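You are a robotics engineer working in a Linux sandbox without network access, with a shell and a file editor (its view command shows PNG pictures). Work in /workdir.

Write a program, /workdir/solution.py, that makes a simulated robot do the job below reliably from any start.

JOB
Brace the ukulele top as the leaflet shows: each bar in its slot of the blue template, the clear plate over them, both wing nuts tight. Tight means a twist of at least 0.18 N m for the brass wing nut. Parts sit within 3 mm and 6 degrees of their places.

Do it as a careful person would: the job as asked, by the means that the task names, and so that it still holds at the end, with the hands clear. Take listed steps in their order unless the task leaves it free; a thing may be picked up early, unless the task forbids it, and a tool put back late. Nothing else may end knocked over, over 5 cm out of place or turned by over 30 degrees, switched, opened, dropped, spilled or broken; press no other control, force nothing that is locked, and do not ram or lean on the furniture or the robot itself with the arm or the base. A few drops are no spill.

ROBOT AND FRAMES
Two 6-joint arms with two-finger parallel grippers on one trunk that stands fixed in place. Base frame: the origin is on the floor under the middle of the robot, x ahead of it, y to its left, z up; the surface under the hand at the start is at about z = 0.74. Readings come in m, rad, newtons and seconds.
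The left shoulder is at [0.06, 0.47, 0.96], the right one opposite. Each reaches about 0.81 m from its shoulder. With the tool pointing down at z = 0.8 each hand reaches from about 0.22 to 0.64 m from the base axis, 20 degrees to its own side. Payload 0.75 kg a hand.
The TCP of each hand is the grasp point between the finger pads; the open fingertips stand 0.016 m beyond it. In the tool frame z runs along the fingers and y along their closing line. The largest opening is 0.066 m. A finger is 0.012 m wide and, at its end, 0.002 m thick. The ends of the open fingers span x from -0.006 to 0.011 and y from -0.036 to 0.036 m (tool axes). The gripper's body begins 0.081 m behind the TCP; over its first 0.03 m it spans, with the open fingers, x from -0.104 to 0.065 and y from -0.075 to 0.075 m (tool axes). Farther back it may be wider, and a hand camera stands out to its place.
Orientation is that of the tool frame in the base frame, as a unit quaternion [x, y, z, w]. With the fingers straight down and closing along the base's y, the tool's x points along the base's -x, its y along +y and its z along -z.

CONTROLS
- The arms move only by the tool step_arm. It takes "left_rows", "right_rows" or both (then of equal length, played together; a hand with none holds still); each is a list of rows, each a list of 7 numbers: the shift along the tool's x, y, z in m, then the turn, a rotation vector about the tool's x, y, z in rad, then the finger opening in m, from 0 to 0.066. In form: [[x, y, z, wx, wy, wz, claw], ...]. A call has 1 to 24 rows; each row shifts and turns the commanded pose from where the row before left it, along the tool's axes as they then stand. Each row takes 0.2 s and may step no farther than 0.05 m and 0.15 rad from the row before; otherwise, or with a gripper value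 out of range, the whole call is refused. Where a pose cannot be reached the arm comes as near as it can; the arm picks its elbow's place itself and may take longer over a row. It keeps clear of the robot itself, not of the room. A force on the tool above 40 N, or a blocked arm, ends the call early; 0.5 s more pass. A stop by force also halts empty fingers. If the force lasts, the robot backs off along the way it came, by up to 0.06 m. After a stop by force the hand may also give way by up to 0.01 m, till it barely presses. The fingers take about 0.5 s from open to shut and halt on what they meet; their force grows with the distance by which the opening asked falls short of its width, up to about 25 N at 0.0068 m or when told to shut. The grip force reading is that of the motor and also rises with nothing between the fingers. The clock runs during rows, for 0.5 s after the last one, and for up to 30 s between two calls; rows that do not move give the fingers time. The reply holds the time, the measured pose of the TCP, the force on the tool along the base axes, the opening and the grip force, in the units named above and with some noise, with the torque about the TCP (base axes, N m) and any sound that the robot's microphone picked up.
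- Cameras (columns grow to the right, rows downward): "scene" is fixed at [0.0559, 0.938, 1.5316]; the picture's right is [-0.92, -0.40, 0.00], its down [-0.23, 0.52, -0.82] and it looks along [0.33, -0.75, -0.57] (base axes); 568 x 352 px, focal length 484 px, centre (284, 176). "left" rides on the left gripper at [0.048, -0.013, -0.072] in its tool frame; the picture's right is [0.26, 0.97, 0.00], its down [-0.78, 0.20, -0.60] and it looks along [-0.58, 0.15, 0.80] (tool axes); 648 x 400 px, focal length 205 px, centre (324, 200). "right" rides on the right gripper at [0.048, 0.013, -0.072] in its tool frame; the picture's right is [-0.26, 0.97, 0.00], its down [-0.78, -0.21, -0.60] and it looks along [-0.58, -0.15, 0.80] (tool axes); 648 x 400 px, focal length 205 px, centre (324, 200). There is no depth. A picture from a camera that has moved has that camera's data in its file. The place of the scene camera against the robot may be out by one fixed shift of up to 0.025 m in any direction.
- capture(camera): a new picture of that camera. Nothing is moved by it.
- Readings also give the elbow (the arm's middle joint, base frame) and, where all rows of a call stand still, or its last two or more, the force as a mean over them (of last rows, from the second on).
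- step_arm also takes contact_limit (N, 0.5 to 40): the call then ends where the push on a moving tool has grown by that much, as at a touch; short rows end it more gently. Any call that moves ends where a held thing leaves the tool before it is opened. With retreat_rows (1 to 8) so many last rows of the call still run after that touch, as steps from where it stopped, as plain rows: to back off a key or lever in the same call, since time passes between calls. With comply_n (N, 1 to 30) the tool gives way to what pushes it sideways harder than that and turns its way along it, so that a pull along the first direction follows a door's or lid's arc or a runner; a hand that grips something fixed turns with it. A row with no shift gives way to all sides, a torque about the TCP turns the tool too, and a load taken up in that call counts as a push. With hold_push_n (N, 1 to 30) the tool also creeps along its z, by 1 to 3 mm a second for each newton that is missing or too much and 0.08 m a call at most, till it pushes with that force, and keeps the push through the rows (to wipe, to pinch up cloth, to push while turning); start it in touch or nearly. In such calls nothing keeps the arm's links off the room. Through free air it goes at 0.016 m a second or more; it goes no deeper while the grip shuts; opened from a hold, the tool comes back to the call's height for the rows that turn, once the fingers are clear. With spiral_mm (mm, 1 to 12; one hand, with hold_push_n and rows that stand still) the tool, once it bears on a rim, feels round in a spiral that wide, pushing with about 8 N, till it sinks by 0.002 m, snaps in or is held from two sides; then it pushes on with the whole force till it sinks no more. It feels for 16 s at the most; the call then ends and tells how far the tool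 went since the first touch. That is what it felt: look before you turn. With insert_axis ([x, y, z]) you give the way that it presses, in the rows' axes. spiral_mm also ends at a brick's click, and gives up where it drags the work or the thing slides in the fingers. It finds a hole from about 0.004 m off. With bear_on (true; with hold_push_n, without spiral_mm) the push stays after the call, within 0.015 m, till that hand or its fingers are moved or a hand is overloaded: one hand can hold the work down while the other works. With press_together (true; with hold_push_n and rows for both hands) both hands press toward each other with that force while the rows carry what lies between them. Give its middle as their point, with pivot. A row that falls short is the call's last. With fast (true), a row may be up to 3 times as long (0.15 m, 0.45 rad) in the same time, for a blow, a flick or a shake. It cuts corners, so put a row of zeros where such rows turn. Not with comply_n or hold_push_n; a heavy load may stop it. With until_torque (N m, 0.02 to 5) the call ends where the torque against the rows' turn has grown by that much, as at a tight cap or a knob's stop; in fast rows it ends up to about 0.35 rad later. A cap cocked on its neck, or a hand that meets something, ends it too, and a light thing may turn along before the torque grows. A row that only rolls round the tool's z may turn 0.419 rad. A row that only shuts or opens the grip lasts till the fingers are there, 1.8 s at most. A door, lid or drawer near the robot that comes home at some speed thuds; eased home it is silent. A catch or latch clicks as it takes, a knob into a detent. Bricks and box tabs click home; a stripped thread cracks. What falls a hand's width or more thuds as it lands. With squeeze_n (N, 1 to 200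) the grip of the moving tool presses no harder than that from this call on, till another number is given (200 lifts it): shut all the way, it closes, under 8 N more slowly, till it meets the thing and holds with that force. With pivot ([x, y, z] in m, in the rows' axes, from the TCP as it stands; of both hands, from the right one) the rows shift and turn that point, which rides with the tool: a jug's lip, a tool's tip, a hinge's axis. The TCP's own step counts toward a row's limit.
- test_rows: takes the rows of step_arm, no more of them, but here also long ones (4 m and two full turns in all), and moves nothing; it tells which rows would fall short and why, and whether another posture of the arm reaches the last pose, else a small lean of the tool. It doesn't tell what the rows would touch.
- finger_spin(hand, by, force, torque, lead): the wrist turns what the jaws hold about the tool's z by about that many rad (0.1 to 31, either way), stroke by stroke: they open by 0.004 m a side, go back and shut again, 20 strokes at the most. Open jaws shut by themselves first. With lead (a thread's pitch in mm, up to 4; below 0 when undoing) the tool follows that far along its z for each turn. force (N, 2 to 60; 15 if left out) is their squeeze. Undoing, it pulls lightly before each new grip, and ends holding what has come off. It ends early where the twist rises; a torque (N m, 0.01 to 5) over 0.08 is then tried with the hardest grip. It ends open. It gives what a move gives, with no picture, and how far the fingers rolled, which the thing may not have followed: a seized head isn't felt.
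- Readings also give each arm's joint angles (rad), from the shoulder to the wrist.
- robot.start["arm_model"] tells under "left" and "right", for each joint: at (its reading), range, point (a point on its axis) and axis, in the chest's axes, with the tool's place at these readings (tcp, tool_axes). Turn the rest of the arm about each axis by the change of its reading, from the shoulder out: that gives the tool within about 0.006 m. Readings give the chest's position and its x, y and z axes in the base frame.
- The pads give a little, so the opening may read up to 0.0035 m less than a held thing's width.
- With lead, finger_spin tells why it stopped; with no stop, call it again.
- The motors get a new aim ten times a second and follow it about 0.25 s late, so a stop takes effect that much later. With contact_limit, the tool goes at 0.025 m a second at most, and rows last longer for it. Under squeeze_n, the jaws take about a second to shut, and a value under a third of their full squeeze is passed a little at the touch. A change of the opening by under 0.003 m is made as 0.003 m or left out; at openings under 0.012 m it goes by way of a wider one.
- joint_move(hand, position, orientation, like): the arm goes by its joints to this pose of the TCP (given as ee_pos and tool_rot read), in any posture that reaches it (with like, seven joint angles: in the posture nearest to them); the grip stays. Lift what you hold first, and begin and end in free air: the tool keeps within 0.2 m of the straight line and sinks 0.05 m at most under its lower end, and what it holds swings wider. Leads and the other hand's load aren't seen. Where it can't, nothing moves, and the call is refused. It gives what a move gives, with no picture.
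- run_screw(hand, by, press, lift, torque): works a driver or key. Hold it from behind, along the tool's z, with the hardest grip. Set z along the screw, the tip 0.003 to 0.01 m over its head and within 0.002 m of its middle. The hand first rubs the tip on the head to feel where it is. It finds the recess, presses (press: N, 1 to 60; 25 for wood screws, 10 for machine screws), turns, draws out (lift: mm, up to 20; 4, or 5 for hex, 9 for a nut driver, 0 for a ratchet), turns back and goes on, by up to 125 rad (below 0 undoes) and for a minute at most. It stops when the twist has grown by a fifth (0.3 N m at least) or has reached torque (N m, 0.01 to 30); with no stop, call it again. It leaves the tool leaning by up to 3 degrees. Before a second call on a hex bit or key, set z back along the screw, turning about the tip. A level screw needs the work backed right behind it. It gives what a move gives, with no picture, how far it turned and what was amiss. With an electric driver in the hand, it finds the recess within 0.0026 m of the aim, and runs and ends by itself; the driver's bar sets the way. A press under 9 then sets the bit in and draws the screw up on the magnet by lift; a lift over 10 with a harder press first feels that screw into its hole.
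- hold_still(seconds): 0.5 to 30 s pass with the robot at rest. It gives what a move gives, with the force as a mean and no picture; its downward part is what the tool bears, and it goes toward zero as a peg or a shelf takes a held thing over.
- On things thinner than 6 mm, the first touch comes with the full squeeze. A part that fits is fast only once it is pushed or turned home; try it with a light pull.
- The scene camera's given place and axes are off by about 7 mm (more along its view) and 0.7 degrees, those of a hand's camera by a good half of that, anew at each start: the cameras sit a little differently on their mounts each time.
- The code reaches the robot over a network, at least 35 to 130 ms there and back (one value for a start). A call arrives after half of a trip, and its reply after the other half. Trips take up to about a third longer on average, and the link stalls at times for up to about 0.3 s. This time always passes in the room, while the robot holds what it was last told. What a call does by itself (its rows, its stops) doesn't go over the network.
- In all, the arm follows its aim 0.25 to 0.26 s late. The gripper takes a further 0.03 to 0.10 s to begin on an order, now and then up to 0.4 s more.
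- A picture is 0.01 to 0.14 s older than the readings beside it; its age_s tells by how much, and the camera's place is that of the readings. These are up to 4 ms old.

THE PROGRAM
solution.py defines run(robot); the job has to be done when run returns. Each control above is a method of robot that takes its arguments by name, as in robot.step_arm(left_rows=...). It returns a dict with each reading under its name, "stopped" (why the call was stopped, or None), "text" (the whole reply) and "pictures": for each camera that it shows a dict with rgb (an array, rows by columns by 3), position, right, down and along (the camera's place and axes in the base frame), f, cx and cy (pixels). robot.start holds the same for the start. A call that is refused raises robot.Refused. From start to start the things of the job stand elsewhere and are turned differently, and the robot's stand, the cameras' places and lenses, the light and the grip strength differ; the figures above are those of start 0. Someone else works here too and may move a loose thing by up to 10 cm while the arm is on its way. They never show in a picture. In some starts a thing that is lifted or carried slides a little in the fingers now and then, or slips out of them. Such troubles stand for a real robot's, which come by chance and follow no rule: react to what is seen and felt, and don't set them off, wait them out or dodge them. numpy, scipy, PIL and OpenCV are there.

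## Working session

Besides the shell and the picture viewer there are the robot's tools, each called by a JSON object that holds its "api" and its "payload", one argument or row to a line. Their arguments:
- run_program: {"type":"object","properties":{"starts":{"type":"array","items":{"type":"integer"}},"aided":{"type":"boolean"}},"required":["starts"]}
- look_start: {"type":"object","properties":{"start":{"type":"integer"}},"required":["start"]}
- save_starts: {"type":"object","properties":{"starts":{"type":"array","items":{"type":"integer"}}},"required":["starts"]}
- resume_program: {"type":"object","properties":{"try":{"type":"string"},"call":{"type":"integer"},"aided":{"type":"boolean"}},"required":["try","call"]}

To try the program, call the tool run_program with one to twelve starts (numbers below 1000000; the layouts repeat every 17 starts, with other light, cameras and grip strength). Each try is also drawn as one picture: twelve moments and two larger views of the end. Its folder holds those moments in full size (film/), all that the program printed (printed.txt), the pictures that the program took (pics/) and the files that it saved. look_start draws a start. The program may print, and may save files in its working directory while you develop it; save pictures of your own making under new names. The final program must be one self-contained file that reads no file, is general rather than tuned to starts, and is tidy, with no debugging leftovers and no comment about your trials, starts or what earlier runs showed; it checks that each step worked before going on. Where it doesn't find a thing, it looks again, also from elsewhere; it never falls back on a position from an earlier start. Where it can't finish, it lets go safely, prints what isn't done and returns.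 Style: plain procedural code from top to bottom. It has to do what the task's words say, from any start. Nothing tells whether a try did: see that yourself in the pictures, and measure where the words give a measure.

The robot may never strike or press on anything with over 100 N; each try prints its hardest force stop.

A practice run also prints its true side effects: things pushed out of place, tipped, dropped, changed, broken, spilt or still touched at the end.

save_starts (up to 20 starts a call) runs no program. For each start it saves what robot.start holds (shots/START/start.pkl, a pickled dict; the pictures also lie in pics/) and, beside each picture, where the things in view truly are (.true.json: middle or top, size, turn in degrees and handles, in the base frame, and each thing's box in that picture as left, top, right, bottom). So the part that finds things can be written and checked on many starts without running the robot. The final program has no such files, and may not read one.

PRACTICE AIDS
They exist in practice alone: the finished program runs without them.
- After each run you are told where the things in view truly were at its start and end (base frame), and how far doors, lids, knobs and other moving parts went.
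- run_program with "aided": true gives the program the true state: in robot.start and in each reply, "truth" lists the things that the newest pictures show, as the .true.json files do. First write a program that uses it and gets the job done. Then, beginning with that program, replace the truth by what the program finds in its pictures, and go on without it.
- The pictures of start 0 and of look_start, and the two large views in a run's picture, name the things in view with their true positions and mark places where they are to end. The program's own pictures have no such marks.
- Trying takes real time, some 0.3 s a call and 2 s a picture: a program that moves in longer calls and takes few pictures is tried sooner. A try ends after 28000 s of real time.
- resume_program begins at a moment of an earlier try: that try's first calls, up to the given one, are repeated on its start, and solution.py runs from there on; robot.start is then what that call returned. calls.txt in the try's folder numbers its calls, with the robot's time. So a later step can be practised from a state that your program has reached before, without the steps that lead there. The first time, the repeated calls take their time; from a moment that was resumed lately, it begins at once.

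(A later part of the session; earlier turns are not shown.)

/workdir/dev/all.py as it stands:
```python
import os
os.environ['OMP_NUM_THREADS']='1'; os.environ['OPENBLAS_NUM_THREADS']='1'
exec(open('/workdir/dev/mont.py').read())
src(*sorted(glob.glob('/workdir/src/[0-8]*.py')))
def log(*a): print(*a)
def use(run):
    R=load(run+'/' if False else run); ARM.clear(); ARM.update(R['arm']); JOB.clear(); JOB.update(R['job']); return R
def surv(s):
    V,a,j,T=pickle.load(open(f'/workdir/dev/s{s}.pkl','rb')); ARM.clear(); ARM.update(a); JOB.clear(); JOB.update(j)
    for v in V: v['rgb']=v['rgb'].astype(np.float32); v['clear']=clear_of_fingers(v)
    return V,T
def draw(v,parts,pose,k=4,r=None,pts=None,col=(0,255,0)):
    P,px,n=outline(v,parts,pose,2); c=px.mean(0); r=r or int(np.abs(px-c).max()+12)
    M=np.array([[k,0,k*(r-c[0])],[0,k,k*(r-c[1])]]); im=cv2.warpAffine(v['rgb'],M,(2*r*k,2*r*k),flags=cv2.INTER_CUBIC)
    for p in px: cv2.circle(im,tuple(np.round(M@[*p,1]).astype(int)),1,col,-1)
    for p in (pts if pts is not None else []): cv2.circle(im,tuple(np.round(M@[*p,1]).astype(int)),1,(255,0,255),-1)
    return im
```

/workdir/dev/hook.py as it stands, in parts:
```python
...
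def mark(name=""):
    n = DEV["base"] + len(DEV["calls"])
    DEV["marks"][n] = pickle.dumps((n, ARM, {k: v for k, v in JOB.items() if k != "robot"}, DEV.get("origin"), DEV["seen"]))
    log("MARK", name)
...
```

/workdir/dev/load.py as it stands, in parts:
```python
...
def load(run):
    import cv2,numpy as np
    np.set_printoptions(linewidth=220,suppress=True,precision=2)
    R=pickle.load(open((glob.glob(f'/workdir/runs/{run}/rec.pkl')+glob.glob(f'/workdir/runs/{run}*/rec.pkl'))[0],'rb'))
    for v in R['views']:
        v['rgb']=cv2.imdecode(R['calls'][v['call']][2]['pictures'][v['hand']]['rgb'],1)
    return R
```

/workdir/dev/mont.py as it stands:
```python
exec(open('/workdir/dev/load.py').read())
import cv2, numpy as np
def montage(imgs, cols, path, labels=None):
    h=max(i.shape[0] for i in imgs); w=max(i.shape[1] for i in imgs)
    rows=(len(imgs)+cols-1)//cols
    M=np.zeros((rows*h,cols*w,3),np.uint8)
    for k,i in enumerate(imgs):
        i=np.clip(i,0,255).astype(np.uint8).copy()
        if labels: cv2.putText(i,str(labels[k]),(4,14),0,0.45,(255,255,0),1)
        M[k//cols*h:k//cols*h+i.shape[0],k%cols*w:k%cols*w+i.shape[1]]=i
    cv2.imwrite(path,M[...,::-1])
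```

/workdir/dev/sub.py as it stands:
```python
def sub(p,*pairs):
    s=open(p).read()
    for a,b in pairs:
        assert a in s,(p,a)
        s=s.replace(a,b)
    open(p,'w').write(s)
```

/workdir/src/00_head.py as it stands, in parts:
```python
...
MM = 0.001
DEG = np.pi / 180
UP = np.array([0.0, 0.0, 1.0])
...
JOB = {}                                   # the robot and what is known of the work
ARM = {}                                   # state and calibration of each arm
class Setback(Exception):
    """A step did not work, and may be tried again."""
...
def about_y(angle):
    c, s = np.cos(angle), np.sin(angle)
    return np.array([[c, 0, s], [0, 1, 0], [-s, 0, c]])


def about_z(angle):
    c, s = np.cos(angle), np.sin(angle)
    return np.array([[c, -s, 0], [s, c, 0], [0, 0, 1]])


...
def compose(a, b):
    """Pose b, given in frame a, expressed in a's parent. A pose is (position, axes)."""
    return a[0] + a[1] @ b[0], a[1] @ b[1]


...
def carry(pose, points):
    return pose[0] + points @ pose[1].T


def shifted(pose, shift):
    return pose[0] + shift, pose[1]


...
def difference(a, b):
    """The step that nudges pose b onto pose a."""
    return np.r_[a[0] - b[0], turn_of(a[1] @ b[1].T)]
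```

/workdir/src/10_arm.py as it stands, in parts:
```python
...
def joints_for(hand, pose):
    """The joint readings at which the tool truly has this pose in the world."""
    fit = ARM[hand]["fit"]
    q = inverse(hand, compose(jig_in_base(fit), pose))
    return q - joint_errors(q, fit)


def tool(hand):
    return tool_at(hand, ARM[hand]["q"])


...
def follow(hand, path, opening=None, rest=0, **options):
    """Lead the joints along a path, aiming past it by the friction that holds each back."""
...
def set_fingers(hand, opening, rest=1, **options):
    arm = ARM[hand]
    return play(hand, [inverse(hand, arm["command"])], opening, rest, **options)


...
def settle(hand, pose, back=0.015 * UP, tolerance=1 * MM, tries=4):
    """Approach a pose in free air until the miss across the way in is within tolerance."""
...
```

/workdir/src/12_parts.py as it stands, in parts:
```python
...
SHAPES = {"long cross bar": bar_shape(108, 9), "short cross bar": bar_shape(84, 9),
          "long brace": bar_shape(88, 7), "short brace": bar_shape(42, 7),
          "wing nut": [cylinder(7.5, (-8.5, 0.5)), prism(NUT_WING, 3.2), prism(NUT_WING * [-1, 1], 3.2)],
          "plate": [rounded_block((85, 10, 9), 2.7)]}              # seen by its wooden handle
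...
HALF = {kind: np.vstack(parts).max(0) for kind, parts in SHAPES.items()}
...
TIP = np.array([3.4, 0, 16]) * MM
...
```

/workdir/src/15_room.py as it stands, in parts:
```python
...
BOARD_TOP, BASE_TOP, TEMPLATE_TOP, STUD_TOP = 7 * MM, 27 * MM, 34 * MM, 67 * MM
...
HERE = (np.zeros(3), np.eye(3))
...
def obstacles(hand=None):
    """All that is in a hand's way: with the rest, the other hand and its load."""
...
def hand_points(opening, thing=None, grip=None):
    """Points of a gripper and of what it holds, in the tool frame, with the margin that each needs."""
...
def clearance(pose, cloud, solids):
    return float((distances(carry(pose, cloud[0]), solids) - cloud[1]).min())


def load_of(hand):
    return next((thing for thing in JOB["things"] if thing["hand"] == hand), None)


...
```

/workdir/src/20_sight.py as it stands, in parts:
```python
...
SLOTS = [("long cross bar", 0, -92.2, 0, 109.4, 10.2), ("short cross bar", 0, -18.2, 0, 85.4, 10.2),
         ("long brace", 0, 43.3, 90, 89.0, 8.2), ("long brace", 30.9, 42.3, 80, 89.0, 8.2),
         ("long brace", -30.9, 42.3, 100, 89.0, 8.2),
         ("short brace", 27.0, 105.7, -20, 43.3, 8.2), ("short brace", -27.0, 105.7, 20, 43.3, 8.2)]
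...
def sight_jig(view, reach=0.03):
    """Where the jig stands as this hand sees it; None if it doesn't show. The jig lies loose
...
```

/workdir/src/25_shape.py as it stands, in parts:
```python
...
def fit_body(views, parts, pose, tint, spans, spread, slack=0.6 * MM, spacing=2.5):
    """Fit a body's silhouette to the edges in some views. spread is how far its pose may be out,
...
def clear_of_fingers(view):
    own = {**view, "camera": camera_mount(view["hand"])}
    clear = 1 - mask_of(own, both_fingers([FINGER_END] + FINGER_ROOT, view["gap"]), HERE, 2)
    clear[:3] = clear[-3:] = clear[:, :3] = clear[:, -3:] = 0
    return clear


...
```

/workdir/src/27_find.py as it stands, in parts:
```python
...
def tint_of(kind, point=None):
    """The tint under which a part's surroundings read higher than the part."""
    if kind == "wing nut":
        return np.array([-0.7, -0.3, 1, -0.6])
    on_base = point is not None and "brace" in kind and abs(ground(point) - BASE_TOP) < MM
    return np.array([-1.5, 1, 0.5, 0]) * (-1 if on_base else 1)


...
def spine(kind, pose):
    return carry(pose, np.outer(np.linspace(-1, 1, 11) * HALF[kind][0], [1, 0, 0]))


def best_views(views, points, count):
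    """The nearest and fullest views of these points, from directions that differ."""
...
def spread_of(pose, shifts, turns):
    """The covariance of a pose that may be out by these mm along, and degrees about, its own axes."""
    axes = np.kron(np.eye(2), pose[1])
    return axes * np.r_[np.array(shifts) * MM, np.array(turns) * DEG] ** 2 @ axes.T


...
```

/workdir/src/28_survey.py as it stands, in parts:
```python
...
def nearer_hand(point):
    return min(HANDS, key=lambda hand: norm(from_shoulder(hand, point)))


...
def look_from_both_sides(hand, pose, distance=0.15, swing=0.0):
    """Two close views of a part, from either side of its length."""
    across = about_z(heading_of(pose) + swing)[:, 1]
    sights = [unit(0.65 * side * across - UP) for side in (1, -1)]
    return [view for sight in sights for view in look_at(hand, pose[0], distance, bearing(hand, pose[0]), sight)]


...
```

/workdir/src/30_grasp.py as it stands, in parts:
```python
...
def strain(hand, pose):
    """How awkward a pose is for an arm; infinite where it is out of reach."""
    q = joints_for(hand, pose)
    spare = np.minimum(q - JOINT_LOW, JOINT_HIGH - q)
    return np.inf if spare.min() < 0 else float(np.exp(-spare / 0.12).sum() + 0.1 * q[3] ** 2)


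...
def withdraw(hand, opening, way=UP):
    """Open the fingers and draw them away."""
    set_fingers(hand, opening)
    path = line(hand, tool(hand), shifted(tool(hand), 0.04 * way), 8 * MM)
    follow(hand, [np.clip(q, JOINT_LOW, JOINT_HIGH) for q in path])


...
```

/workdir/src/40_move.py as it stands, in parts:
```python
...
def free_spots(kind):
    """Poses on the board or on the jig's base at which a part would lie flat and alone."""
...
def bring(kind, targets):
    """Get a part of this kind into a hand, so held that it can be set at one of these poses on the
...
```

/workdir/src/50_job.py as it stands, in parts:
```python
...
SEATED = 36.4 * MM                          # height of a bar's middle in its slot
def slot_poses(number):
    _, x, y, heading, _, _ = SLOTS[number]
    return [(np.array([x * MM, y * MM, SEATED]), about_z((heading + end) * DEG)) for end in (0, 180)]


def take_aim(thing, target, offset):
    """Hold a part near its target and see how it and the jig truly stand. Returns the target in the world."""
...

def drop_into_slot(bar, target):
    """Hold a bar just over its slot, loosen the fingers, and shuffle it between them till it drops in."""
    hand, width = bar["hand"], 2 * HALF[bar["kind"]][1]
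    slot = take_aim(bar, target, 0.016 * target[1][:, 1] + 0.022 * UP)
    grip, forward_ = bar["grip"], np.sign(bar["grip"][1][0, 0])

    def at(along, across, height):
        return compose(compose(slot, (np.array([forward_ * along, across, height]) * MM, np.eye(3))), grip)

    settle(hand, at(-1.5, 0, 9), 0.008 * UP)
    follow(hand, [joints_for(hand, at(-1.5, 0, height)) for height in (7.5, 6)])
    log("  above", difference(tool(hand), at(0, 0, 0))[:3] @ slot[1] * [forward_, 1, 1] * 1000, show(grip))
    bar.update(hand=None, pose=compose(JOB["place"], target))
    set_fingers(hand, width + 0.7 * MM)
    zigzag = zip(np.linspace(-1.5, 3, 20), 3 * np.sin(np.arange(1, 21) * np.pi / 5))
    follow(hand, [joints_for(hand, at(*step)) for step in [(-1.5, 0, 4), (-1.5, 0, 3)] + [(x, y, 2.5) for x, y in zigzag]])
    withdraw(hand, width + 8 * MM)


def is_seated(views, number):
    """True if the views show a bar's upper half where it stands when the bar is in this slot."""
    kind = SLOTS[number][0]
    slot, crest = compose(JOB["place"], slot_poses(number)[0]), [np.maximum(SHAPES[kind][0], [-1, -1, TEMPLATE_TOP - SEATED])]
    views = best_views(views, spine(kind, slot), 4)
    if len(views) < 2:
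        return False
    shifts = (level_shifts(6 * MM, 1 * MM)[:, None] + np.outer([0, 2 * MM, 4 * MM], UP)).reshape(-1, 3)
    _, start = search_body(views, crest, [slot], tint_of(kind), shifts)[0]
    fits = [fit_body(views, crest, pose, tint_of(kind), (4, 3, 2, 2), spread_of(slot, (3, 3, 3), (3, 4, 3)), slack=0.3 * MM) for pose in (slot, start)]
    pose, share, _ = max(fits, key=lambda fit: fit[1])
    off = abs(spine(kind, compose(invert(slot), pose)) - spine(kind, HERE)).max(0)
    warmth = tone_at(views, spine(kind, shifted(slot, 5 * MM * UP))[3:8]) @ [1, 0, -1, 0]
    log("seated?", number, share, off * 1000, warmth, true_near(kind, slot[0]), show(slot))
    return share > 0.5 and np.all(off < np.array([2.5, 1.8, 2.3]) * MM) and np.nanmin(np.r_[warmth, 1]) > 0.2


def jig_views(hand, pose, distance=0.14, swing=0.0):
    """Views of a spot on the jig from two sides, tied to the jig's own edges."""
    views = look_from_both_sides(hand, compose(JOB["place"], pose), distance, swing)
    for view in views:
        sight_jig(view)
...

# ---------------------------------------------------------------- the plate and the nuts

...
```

```bash
cd /workdir && cat > /tmp/e2.py <<'E'
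exec(open('/workdir/dev/sub.py').read())
s=open('/workdir/src/50_job.py').read()
a=s.index('def drop_into_slot'); b=s.index('# ---------------------------------------------------------------- the plate and the nuts')
s=s[:a]+'''def drop_into_slot(bar, target):
    """Loosen the fingers on a bar just over its slot and shuffle it sideways till its front end drops in.
    Then push that end against the slot's end, and let the rear one drop."""
    hand, cage = bar["hand"], 2 * HALF[bar["kind"]][1] + 0.7 * MM
    slot = take_aim(bar, target, 0.016 * target[1][:, 1] + 0.022 * UP)
    grip, ahead = bar["grip"], np.sign(bar["grip"][1][0, 0])

    def at(along, across, height):
        return compose(compose(slot, (np.array([ahead * along, across, height]) * MM, np.eye(3))), grip)

    def path(alongs, acrosses, heights):
        return [joints_for(hand, at(*step)) for step in np.broadcast(alongs, acrosses, heights)]

    sway = np.sin(np.arange(1, 16) * np.pi / 5)
    settle(hand, at(-2, 0, 9), 0.008 * UP)
    follow(hand, path(-2, 0, [7.5, 6]))
    log("  above", difference(tool(hand), at(0, 0, 0))[:3] @ slot[1] * [ahead, 1, 1] * 1000, show(grip))
    bar.update(hand=None, pose=compose(JOB["place"], target))
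    set_fingers(hand, cage)
    follow(hand, path(-2, 0, [4, 3]) + path(np.linspace(-2, -1, 15), 3 * sway, 2.5))
    set_fingers(hand, 0)
    log("  shut", ARM[hand]["gap"] * 1000, difference(tool(hand), at(0, 0, 0))[:3] @ slot[1] * [ahead, 1, 1] * 1000)
    follow(hand, path(np.linspace(0, 4, 5), 0, 2.5), rest=1)
    log("  pushed", ARM[hand]["gap"] * 1000, difference(tool(hand), at(0, 0, 0))[:3] @ slot[1] * [ahead, 1, 1] * 1000)
    set_fingers(hand, cage)
    follow(hand, path(np.linspace(3.5, 3, 10), -2.5 * sway[:10], 2.5))
    withdraw(hand, cage + 7 * MM)


def seat_margin(views, number):
    """By how much the views suit a bar that is down in this slot better than one with either end up,
    or an empty slot. Only what stands above the template shows."""
    kind = SLOTS[number][0]
    slot, corners = compose(JOB["place"], slot_poses(number)[0]), SHAPES[kind][0]
    views, shares = best_views(views, spine(kind, slot), 4), []
    if len(views) < 2:
        return -1.0
    for end, rise in ((0, 0.0), (1, 2.05 * MM), (-1, 2.05 * MM), (0, -8.5 * MM)):
        pose = compose(slot, (np.array([1.5 * MM * end, 0, rise]), about_y(-end * rise / HALF[kind][0])))
        crest = corners + np.outer(np.maximum(TEMPLATE_TOP - carry(pose, corners)[:, 2], 0), UP)
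        spread = spread_of(slot, (0.5 + abs(end), 0.5, 0.3), (2, 0.3, 0.5))
        shares.append(fit_body(views, [crest], pose, tint_of(kind), (3, 2, 2), spread, slack=0.3 * MM)[1])
    log("seated?", number, shares[0], np.array(shares[1:]), true_near(kind, slot[0]), show(slot))
    return shares[0] - max(*shares[1:], 0.6)


def jig_views(hand, pose, distance=0.14, swing=0.0):
    """Views of a spot on the jig from two sides, tied to the jig's own edges."""
    views = look_from_both_sides(hand, compose(JOB["place"], pose), distance, swing)
    for view in views:
        sight_jig(view)
    return views


def is_seated(hand, number):
    """Look at a slot, and again if in doubt, to tell whether its bar is down in it."""
    views = []
    for distance, swing, enough in ((0.14, 0.0, 0.05), (0.125, 0.6, 0.03), (0.125, -0.6, 0.0)):
        views += jig_views(hand, slot_poses(number)[0], distance, swing)
        margin = seat_margin(views, number)
        if margin > enough or (margin < -0.08 and swing):
            break
    return margin > 0


def seat_bar(number):
    kind = SLOTS[number][0]
    bar, target = bring(kind, slot_poses(number))
    hand = bar["hand"]
    drop_into_slot(bar, target)
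    JOB["filled"].append(number)
    try:
        seated = is_seated(hand, number)
    finally:
        JOB["filled"].remove(number)
    if not seated:
        raise Setback(f"the {kind} did not drop into its slot")
    bar.update(done=True, pose=compose(JOB["place"], target), slot=number)
    JOB["filled"].append(number)
    mark("bar seated")


def check_bars():
    """Look at all the bars once more before they are covered, and put right any that has been shifted."""
    views = []
    for y in (0.08, -0.05):
        spot = np.array([0, y, SEATED]), about_z(np.pi / 2 * (y > 0))
        views += jig_views(nearer_hand(spot[0]), spot, 0.17)
    for number in range(len(SLOTS)):
        hand = nearer_hand(slot_poses(number)[0][0])
        if number in JOB["filled"] and seat_margin(views, number) < 0.03 and not is_seated(hand, number):
            next(bar for bar in JOB["things"] if bar["done"] and bar["slot"] == number).update(done=False)
            JOB["filled"].remove(number)
        if number not in JOB["filled"]:
            seat_bar(number)
    mark("bars checked")


'''+s[b:]
open('/workdir/src/50_job.py','w').write(s)
E
python3 /tmp/e2.py; cat > dev/t32.py <<'E'
exec(open('dev/all.py').read())
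D=pickle.load(open('dev/seated017.pkl','rb'))
JOB['place']=HERE; JOB['things']=[]
L=[]
def log(*a): L.append(a)
def true_near(*a): pass
def show(*a): pass
rows=[]
for o in D:
    V=[{**v,'rgb':cv2.imdecode(v['rgb'],1),'clear':cv2.imdecode(v['clear'],0)} for v in o['views']]
    if len(V)<2: continue
    bad=o['T']>1 or abs(o['off'][:2]).max()>3
    m=seat_margin(V,o['number'])
    rows.append((bad,m,L[-1][2],L[-1][3].round(2),o['run'][-2:],o['n'],o['number'],len(V),o['T']))
for b in (False,True):
    r=[x for x in rows if x[0]==b]; print('bad' if b else 'good',len(r), np.percentile([x[1] for x in r],[10,25,50,75,90]))
    for x in sorted(r,key=lambda x:x[1]*(-1 if b else 1))[:12]: print('  ',*[round(y,2) if isinstance(y,float) else y for y in x[1:]])
E
time python3 dev/t32.py
```

```text
good 140 [0.0486997  0.10898788 0.14683992 0.18885758 0.21625794]
   -0.17 0.43 [0.57 0.48 0.47] 50 527 4 2 0
   -0.01 0.84 [0.84 0.85 0.68] 46 289 5 2 0
   0.01 0.84 [0.72 0.83 0.52] 48 266 2 3 0
   0.01 0.81 [0.8  0.76 0.7 ] 41 530 2 3 0
   0.02 0.8 [0.78 0.64 0.61] 50 582 3 2 0
   0.02 0.73 [0.71 0.58 0.61] 36 188 2 4 0
   0.02 0.9 [0.82 0.88 0.57] 40 322 0 2 0
   0.03 0.93 [0.71 0.9  0.63] 40 301 0 2 0
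   0.04 0.81 [0.76 0.76 0.55] 46 289 6 2 0
   0.04 0.88 [0.78 0.84 0.51] 41 530 4 3 0
   0.05 0.86 [0.82 0.61 0.63] 36 702 2 2 0
   0.05 0.91 [0.69 0.87 0.65] 40 255 0 2 0
bad 47 [-0.22808727 -0.21166068 -0.17725136 -0.12836391 -0.07398884]
   -0.03 0.61 [0.63 0.56 0.62] 36 1037 3 2 0
   -0.04 0.56 [0.53 0.42 0.58] 36 993 3 2 0
   -0.04 0.77 [0.69 0.81 0.76] 40 301 1 2 3
   -0.06 0.68 [0.6  0.74 0.55] 40 264 2 2 3
   -0.06 0.67 [0.6  0.73 0.56] 40 306 2 2 3
   -0.08 0.76 [0.7  0.84 0.73] 40 280 1 2 3
   -0.08 0.68 [0.56 0.76 0.53] 40 285 2 2 3
   -0.09 0.78 [0.66 0.87 0.76] 40 322 1 2 3
   -0.1 0.5 [0.54 0.53 0.37] 39 322 4 4 66
   -0.12 0.69 [0.56 0.81 0.62] 40 260 1 4 3
   -0.12 0.68 [0.59 0.79 0.43] 40 331 2 2 3
   -0.12 0.79 [0.71 0.91 0.77] 40 255 1 2 3
real	0m28.883s
user	0m28.531s
sys	0m0.321s
```

```bash
cd /workdir && grep -n -E "STEP (right|left) nut" runs/017_start50/log.txt runs/017_start46/log.txt; awk '/STEP left nut/{f=1} f' runs/017_start50/log.txt | grep -v -E "calib|candidate|stops so far| down |stroke|twist" | cut -c1-220 | head -40; echo; awk '/STEP left nut/{f=1} f' runs/017_start46/log.txt | grep -v -E "calib|candidate|stops so far| down |stroke|twist|aim" | cut -c1-220 | head -24
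```

```text
runs/017_start50/log.txt:505:[762 1770s] STEP right nut
runs/017_start50/log.txt:562:[946 2159s] STEP left nut
runs/017_start46/log.txt:192:[327 696s] STEP right nut
runs/017_start46/log.txt:249:[500 1034s] STEP left nut
[946 2159s] STEP left nut
[951 2174s] study wing nut (138.6,-255.0,7.8 y4.2 p-18.6 r90.3) 0.797 (139,-254,7 y-176 T90)
[951 2174s] plan wing nut 12.371 right (-6.5,17.6,-4.1 y-147.4 p0.1 r-89.8) 19.064 5.5
[953 2180s] refine wing nut (138.0,-255.1,8.3 y3.7 p-18.9 r90.6) 0.823 [-0.58 -0.08  0.5 ] (139,-254,7 y-176 T90)
[959 2190s] gap wing nut 8.6 [ 0.08 -0.52  1.86] [-3.5 -1.9  0.8]
[963 2194s]   slid? 0.957 [   2.83    0.01   -0.75   14.06 -178.63   -7.11]
[963 2194s] grip wing nut 0.957 [   2.83    0.01   -0.75   14.06 -178.63   -7.11] (135.3,-253.1,51.4 y3.8 p-8.6 r89.7) (136,-252,50 y-175 T90)
[963 2194s] held wing nut inf
[963 2194s] spot wing nut 5.637 (-70.2,-201.6,17.9 y48.8 p-9.6 r24.3)
[965 2202s] grip wing nut 0.867 [ 0.12 -0.01 -0.26  5.01 -4.76  0.72] (-68.6,-195.5,46.6 y48.4 p-8.9 r23.4) (-67,-195,47 y-131 T26)
[975 2223s] study wing nut (-75.4,-198.6,15.4 y49.0 p-0.2 r-1.3) 0.894 (-75,-198,15 y-131 T0)
[975 2223s] plan wing nut 10.549 right (5.3,0.0,10.3 y180.0 p7.0 r180.0) 31.0 6.0
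[977 2227s] refine wing nut (-75.5,-198.5,14.9 y49.2 p0.3 r0.1) 0.782 [-0.07  0.11 -0.61] (-75,-198,15 y-131 T0)
[982 2235s] gap wing nut 13.9 [-0.06 -2.01  1.58] [0.6 1.2 1.3]
[986 2239s] grip wing nut 0.89 [ -0.7    0.13  -1.78 -21.81  -3.61  -4.53] (-76.8,-197.1,59.8 y49.2 p0.1 r1.5) (-76,-197,59 y-131 T1)
[986 2239s] held wing nut inf
[986 2239s] spot wing nut inf None
[986 2239s] SETBACK left nut there is no place to stand the wing nut
[989 2245s] held wing nut inf
[989 2245s] spot wing nut inf None
[989 2245s] SETBACK left nut there is no place to stand the wing nut
[990 2248s] held wing nut inf
[990 2248s] spot wing nut inf None
[990 2248s] SETBACK left nut there is no place to stand the wing nut
[991 2250s] held wing nut inf
[991 2250s] spot wing nut inf None
[991 2250s] SETBACK left nut there is no place to stand the wing nut
[992 2253s] spot wing nut inf None
[994 2256s] grip wing nut 0.809 [ 0.11 -0.03 -0.23  0.59  0.59  8.21] (-76.5,-197.5,40.2 y48.9 p0.2 r-0.2) (-76,-197,39 y-131 T1)
[1001 2271s] MARK end
[1001 2271s] real time 3914.963 cpu 544.355

[500 1034s] STEP left nut
[504 1042s] study wing nut (45.2,-215.6,15.6 y28.8 p-0.2 r0.1) 0.885 (45,-215,15 y28 T0)
[504 1042s] plan wing nut 5.862 right (0.0,0.0,10.5 y180.0 p0.0 r180.0) 31.0 6.0
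[506 1047s] refine wing nut (45.1,-215.7,15.9 y27.1 p-0.0 r0.1) 0.782 [-0.16 -0.11  0.37] (45,-215,15 y28 T0)
[511 1056s] gap wing nut 13.8 [0.98 0.47 0.94] [-1.9 -1.2  2.2]
[514 1059s] grip wing nut 0.911 [  0.16  -0.03  -0.45  -1.81  -5.48 -22.8 ] (46.4,-214.3,56.6 y28.5 p0.5 r0.2) (47,-214,56 y28 T0)
[514 1059s] held wing nut inf
[514 1059s] spot wing nut 0.111 (-85.7,-99.8,35.5 y89.4 p0.0 r0.0)
[516 1064s] grip wing nut 0.813 [-0.25 -0.09  0.37 20.46  0.62 -1.31] (-83.6,-99.9,60.9 y89.5 p-0.5 r-1.7) (-83,-100,62 y89 T1)
[525 1079s] study wing nut (-85.9,-99.8,34.9 y88.7 p0.6 r0.0) 0.855 (-86,-100,36 y89 T0)
[525 1079s] plan wing nut 1.538 left (5.3,0.0,10.3 y180.0 p7.0 r180.0) 31.0 6.0
[528 1090s] refine wing nut (-86.0,-99.4,35.1 y89.1 p0.1 r-0.3) 0.81 [-0.11  0.43 -0.44] (-86,-100,36 y89 T0)
[532 1097s] gap wing nut 13.8 [-0.31 -0.41  0.81] [ 1.2 -2.3  1.9]
[536 1100s] grip wing nut 0.82 [-0.14  0.1   0.56 21.46 -2.38  2.  ] (-85.7,-100.0,75.4 y89.6 p0.3 r-1.5) (-85,-100,77 y90 T0)
[536 1100s] held wing nut 0.028
[539 1107s] grip wing nut 0.767 [ 0.07 -0.07 -0.07 -0.05 -8.67  1.35] (-2.0,143.6,91.7 y-45.5 p0.8 r-0.0) (-2,144,93 y-45 T1)
[548 1118s] grip wing nut 0.747 [ 0.02 -0.01 -0.06 -2.84  0.23  2.09] (1.6,145.6,90.9 y-45.8 p-0.3 r0.4) (2,146,92 y-45 T2)
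[557 1128s] grip wing nut 0.797 [-0.1  -0.03  0.06 -6.19  6.81 -1.8 ] (0.1,146.1,88.5 y-45.4 p-1.0 r0.8) (0,146,89 y-45 T3)
[565 1137s] grip wing nut 0.787 [ 0.07 -0.01 -0.08  2.13  9.31 -2.66] (0.3,145.5,89.9 y-45.2 p-1.0 r0.2) (0,146,91 y-45 T3)
[571 1145s] SETBACK left nut the wing nut does not go over the stud
[574 1149s] held wing nut 0.025
[574 1149s] spot wing nut 0.063 (38.3,199.5,15.5 y-45.3 p0.0 r0.0)
[576 1152s] grip wing nut 0.846 [ -0.19   0.     0.15 -13.68  14.21  -2.14] (36.8,199.9,39.4 y-45.2 p-0.8 r0.7) (37,200,40 y-45 T4)
[584 1165s] study wing nut (37.9,199.7,15.5 y-45.2 p0.5 r-0.1) 0.907 (37,200,15 y-45 T0)
```

```bash
cd /workdir && cat > dev/t33.py <<'E'
exec(open('dev/all.py').read())
def show(pose):
    a = pose[1]
    return f"({pose[0][0]*1000:.1f},{pose[0][1]*1000:.1f},{pose[0][2]*1000:.1f} y{np.degrees(np.arctan2(a[1,0],a[0,0])):.1f} p{np.degrees(np.arcsin(a[2,0])):.1f} r{np.degrees(np.arctan2(a[2,1],a[2,2])):.1f})"
R=use('017_start50')
v=[v for v in R['views'] if v['n']==994][0]
JOB['things']=v['things']; JOB['place']=v['place']; ARM['right']['gap']=0.0139
nut=load_of('right'); print(show(nut['grip']), show(JOB['place']), carry(nut['grip'],TIP)*1000)
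sp=list(free_spots('wing nut')); print(len(sp))
cloud=hand_points(0.0189); so=obstacles()
c=[(strain('right',compose(compose(s,(0.0085*UP,np.eye(3))),nut['grip'])),clearance(compose(compose(s,(0.0085*UP,np.eye(3))),nut['grip']),cloud,so)) for s in sp]
c=np.array(c); print(np.isfinite(c[:,0]).sum(), c[np.isfinite(c[:,0]),1].max()*1000)
E
python3 dev/t33.py
```

```text
(6.0,0.0,7.0 y179.7 p6.8 r-178.7) (6.7,0.8,-0.0 y1.7 p0.0 r0.0) [ 0.72 -0.32 -8.45]
514
51 -1.7901642890500473
```

```bash
cd /workdir && for s in 48 50; do echo == $s; grep -E "candidate short brace|study short|SETBACK|STEP" runs/017_start$s/log.txt | cut -c1-170 | head -36; done
```

```text
== 48
[0 0s] STEP ready
[65 154s] candidate short brace (-20.9,280.1,12.1 y166.2 p-0.3 r1.9) 0.851
[65 154s] candidate short brace (-22.7,370.5,-0.5 y124.2 p-4.7 r93.8) -0.023
[65 154s] candidate short brace (208.3,-256.0,1.7 y0.8 p-7.6 r-130.9) 0.259
[65 154s] candidate short brace (-117.4,279.3,10.0 y18.5 p14.7 r-5.1) 0.744
[65 154s] candidate short brace (-54.6,346.4,4.7 y123.9 p-6.3 r-53.0) 0.039
[65 154s] candidate short brace (-88.5,-131.1,32.1 y101.8 p-0.8 r-87.8) 0.276
[65 154s] candidate short brace (-143.8,-270.3,4.9 y89.7 p0.7 r-0.2) 0.503
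[65 154s] candidate short brace (-88.0,-114.5,30.3 y65.2 p5.6 r94.3) 0.26
[65 154s] candidate short brace (-146.5,-283.2,3.6 y91.2 p-2.9 r-37.0) 0.599
[65 154s] candidate short brace (-85.5,-236.2,15.2 y-0.9 p-1.7 r-120.1) 0.265
[65 154s] candidate short brace (238.1,127.2,3.7 y89.9 p-0.6 r78.5) 0.294
[65 154s] candidate short brace (-85.1,-81.9,29.4 y62.1 p-3.3 r-90.0) 0.198
[65 154s] candidate short brace (235.7,-10.1,6.6 y84.6 p-8.1 r-80.8) 0.252
[65 154s] candidate short brace (-84.8,-91.7,30.9 y89.8 p0.2 r-19.4) 0.231
[65 154s] candidate short brace (-143.0,-154.7,4.9 y91.3 p-4.9 r1.1) 0.489
[65 154s] candidate short brace (-94.7,29.4,28.6 y91.2 p3.2 r1.8) -0.134
[65 154s] candidate short brace (271.3,248.6,4.9 y0.3 p1.5 r-111.1) 0.182
[65 154s] candidate short brace (-98.7,89.9,32.9 y90.1 p-1.0 r92.7) 0.085
[65 154s] candidate short brace (84.4,73.2,28.7 y96.8 p1.3 r117.0) 0.246
[65 154s] candidate short brace (196.5,377.9,4.9 y-15.9 p6.7 r8.2) 0.22
[65 154s] STEP slot 0
[93 237s] STEP slot 1
[98 249s] study short cross bar (161.0,238.3,12.0 y90.0 p-0.1 r-0.1) 0.865 (160,238,13 y-90 T0)
[122 299s] STEP slot 2
[148 347s] STEP slot 3
[177 400s] STEP slot 4
[203 453s] STEP slot 5
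[207 463s] study short brace (-20.4,279.5,13.9 y166.0 p0.0 r-1.3) 0.836 (-20,279,13 y166 T0)
[232 508s] STEP slot 6
[236 518s] study short brace (-117.5,279.3,10.0 y18.2 p12.3 r-2.9) 0.785 (-117,279,11 y-161 T14)
[258 560s] STEP check
[266 575s] STEP plate
[304 636s] STEP right nut
[439 912s] SETBACK right nut the fingers missed the wing nut's hub
[462 961s] SETBACK right nut the fingers missed the wing nut's hub
== 50
[0 0s] STEP ready
[66 185s] candidate short brace (-53.6,356.3,-2.7 y101.8 p-7.1 r-91.8) 0.127
[66 185s] candidate short brace (-20.5,376.2,-2.4 y133.8 p-3.1 r94.7) 0.227
[66 185s] candidate short brace (129.1,-248.4,5.9 y-11.8 p4.6 r-51.2) 0.15
[66 185s] candidate short brace (-111.7,245.9,7.3 y-10.4 p24.2 r-3.3) 0.439
[66 185s] candidate short brace (-3.0,-135.3,29.7 y8.7 p1.7 r124.4) 0.086
[66 185s] candidate short brace (-85.1,-137.0,27.0 y115.1 p-2.1 r-90.7) 0.224
[66 185s] candidate short brace (233.7,22.0,7.8 y76.6 p-8.1 r-62.2) 0.353
[66 185s] candidate short brace (-145.3,-268.1,1.3 y89.0 p1.4 r-125.2) 0.325
[66 185s] candidate short brace (274.2,248.4,7.8 y0.5 p5.1 r-59.6) 0.265
[66 185s] candidate short brace (-140.3,-280.7,9.7 y91.1 p-2.3 r4.0) 0.268
[66 185s] candidate short brace (43.5,362.4,8.9 y65.5 p-6.0 r170.5) 0.283
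[66 185s] candidate short brace (-66.9,-236.6,11.9 y165.5 p1.2 r2.2) 0.38
[66 185s] candidate short brace (233.7,-6.5,8.0 y96.3 p4.0 r122.1) 0.394
[66 185s] candidate short brace (238.9,139.6,3.6 y90.8 p1.4 r121.0) 0.366
[66 185s] candidate short brace (-73.7,281.1,13.1 y134.8 p2.1 r-2.0) 0.52
[66 185s] candidate short brace (239.2,120.1,2.7 y89.9 p-0.8 r122.4) 0.39
[66 185s] candidate short brace (239.4,97.7,3.0 y90.1 p-1.3 r123.1) 0.352
[66 185s] candidate short brace (-89.6,-108.3,26.8 y60.9 p6.4 r89.3) 0.235
[66 185s] candidate short brace (239.3,93.8,3.1 y89.0 p-2.6 r123.8) 0.356
[66 185s] candidate short brace (-89.0,-73.4,29.2 y117.1 p-0.6 r-91.8) 0.153
[66 185s] STEP slot 0
[96 279s] STEP slot 1
[100 286s] study short cross bar (161.0,237.4,14.4 y90.1 p-0.3 r-2.7) 0.926 (160,238,13 y-90 T0)
[124 343s] STEP slot 2
[150 398s] STEP slot 3
[182 472s] STEP slot 4
[200 511s] candidate short brace (-72.3,283.3,10.0 y133.5 p-1.3 r91.0) 0.553
[200 511s] candidate short brace (13.4,-276.3,8.2 y0.3 p0.7 r123.4) 0.113
[200 511s] candidate short brace (-112.6,241.5,10.1 y164.8 p-17.3 r-6.1) 0.735
[200 511s] candidate short brace (-10.5,290.6,16.4 y-179.1 p-0.0 r-41.9) 0.151
[200 511s] candidate short brace (-30.8,291.1,19.9 y4.6 p-3.1 r108.8) 0.05
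[200 511s] candidate short brace (-64.9,-78.1,27.8 y96.0 p1.6 r4.5) -0.078
[200 511s] candidate short brace (-77.9,156.9,20.6 y0.2 p0.2 r134.6) 0.092
[200 511s] candidate short brace (78.2,293.4,13.9 y-0.7 p0.7 r48.7) 0.128
[200 511s] candidate short brace (57.7,293.5,13.6 y-0.9 p0.8 r50.3) 0.071
```

```bash
cd /workdir && awk '/STEP slot 4/{f=1} /STEP plate/{f=0} f' runs/017_start50/log.txt | grep -E "short|SETBACK|STEP" | awk '!/candidate/ || $NF>0.5' | cut -c1-190 | head -50; cat > dev/t34.py <<'E'
exec(open('dev/all.py').read())
R=use('017_start50')
V=[v for v in R['views'] if v['n']<=66]
for v in V: v['clear']=clear_of_fingers(v)
JOB['place']=HERE
ims=[]
for pose in [(np.array([-0.1126,0.2415,0.0101]),about_z(164.8*DEG)@about_y(17.3*DEG)),(np.array([-0.074,0.282,0.0135]),about_z(134.8*DEG)),(np.array([-0.085,-0.129,0.03]),about_z(90*DEG))]:
    for v in best_views(V,spine('short brace',pose),3): ims.append(draw(v,SHAPES['short brace'],pose,k=4,r=42))
montage(ims,3,'/tmp/m.png')
E
python3 dev/t34.py
```

```text
[182 472s] STEP slot 4
[200 511s] candidate short brace (-72.3,283.3,10.0 y133.5 p-1.3 r91.0) 0.553
[200 511s] candidate short brace (-112.6,241.5,10.1 y164.8 p-17.3 r-6.1) 0.735
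[200 511s] candidate short brace (-78.3,-243.3,7.2 y102.5 p13.7 r173.3) 0.526
[237 615s] SETBACK slot 4 the long brace did not drop into its slot
[265 666s] STEP slot 5
[269 675s] study short brace (-112.5,239.9,11.3 y166.1 p-15.9 r-4.8) 0.725 (-113,240,12 y166 T16)
[269 675s] plan short brace 1.382 left (-5.3,0.0,14.1 y-0.0 p7.0 r-180.0) 23.0 8.5
[271 682s] refine short brace (-112.2,240.1,10.8 y165.7 p-15.9 r-5.1) 0.683 [ 0.33  0.18 -0.51] (-113,240,12 y166 T16)
[276 692s] gap short brace 5.9 [ 1.28 -0.77  0.65] [-0.6  1.   1.8]
[280 695s] grip short brace 0.859 [  1.18  -0.37  -0.74 -14.11  -8.37 -15.44] (-111.4,238.5,53.8 y166.4 p-16.9 r-5.7) (-110,238,54 y166 T17)
[280 695s] held short brace 0.109
[282 700s] grip short brace 0.925 [-0.64  0.13  0.73 32.74  6.78 11.8 ] (20.4,92.5,55.2 y160.1 p0.6 r1.1) (20,93,55 y160 T1)
[297 734s] SETBACK slot 5 the short brace did not drop into its slot
[303 745s] study short brace (28.6,105.9,38.9 y160.0 p-7.2 r-3.0) 0.76 (29,106,38 y160 T7)
[303 745s] plan short brace 1.124 left (-3.4,0.0,14.0 y-0.0 p0.0 r-180.0) 23.0 8.5
[305 752s] refine short brace (30.5,105.6,37.6 y159.8 p-6.8 r-1.7) 0.907 [ 1.86 -0.27 -1.35] (29,106,38 y160 T7)
[310 759s] gap short brace 5.9 [-0.24  1.64 -0.56] [ 2.5 -2.2  8.4]
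[313 762s] grip short brace 0.853 [ 0.84  0.02 -0.96  0.55 -7.74 -0.5 ] (29.5,105.7,76.8 y159.9 p-6.8 r-1.8) (29,106,77 y160 T7)
[313 762s] held short brace 0.045
[315 764s] grip short brace 0.926 [ 0.15 -0.16 -0.04  7.96  2.94  2.7 ] (22.8,88.4,59.4 y160.0 p-0.2 r0.2) (23,89,60 y160 T1)
[326 785s] STEP slot 6
[344 823s] candidate short brace (-71.9,283.8,10.0 y132.2 p-1.2 r90.3) 0.53
[344 823s] candidate short brace (-88.5,-132.9,24.9 y91.3 p-1.6 r-49.6) 0.51
[395 926s] candidate short brace (-73.9,281.2,14.3 y133.7 p0.1 r-0.6) 0.516
[447 1036s] candidate short brace (-86.2,-126.8,31.4 y89.9 p0.1 r-104.2) 0.52
[451 1058s] study short brace (-88.5,-128.8,31.1 y89.9 p0.1 r53.2) 0.562 (27,106,36 y160 T0)
[455 1065s] study short brace (-88.6,-128.8,31.1 y90.0 p0.4 r51.9) 0.556 (27,106,36 y160 T0)
[455 1065s] plan short brace 11.07 right (14.4,13.9,1.7 y180.0 p-0.0 r-97.0) 29.756 5.5
[457 1083s] refine short brace (-89.7,-129.1,31.1 y90.0 p0.3 r52.0) 0.731 [-1.13 -0.23  0.05] (27,106,36 y160 T0)
[462 1090s] gap short brace 0.0 [ 5.94 -2.3   1.93] [-2. -3.  3.]
[464 1094s] SETBACK slot 6 the fingers missed the short brace
[470 1103s] study short brace (-85.1,-129.3,31.6 y89.8 p-1.7 r-4.6) 0.634 (29,107,36 y161 T0)
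[474 1110s] study short brace (-82.6,-129.3,29.0 y90.8 p0.2 r107.0) 0.564 (29,107,36 y161 T0)
[474 1110s] plan short brace 10.527 right (-13.6,14.1,0.0 y7.0 p0.0 r90.0) 29.0 5.5
[476 1130s] refine short brace (-82.2,-127.7,31.4 y90.8 p-0.1 r89.7) 0.542 [0.42 1.66 0.88] (29,107,36 y161 T0)
[480 1138s] gap short brace 0.0 [ 0.36 -0.18 -0.38] [ 0.8 -0.1  2.4]
[482 1141s] SETBACK slot 6 the fingers missed the short brace
[488 1153s] study short brace (-85.8,-129.1,33.8 y90.7 p-0.4 r-171.7) 0.589 (29,107,36 y161 T0)
[492 1160s] study short brace (-83.7,-129.5,33.3 y90.9 p0.6 r53.2) 0.585 (29,107,36 y161 T0)
[492 1160s] plan short brace 12.886 right (11.7,15.3,4.7 y180.0 p-0.0 r-104.0) 24.307 3.35
[494 1193s] refine short brace (-84.4,-130.0,33.6 y91.1 p0.6 r53.0) 0.718 [-0.7  -0.45  0.34] (29,107,36 y161 T0)
[497 1198s] gap short brace 0.0 [0.49 0.51 0.19] [-0.2 -0.7  2.3]
[499 1202s] SETBACK slot 6 the fingers missed the short brace
[505 1211s] study short brace (-85.2,-129.7,32.9 y90.5 p-0.9 r-171.0) 0.616 (29,107,36 y161 T0)
[509 1219s] study short brace (-83.8,-129.8,34.1 y90.9 p0.7 r53.8) 0.592 (29,107,36 y161 T0)
[509 1219s] plan short brace 12.33 right (5.3,15.7,3.0 y173.1 p0.9 r-96.9) 23.756 3.35
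[511 1250s] refine short brace (-85.0,-130.2,33.7 y91.3 p0.7 r53.9) 0.771 [-1.14 -0.39 -0.33] (29,107,36 y161 T0)
[514 1256s] gap short brace 0.0 [ 3.05 -1.57  1.45] [0.3 2.1 1.9]
[516 1259s] SETBACK slot 6 the fingers missed the short brace
```

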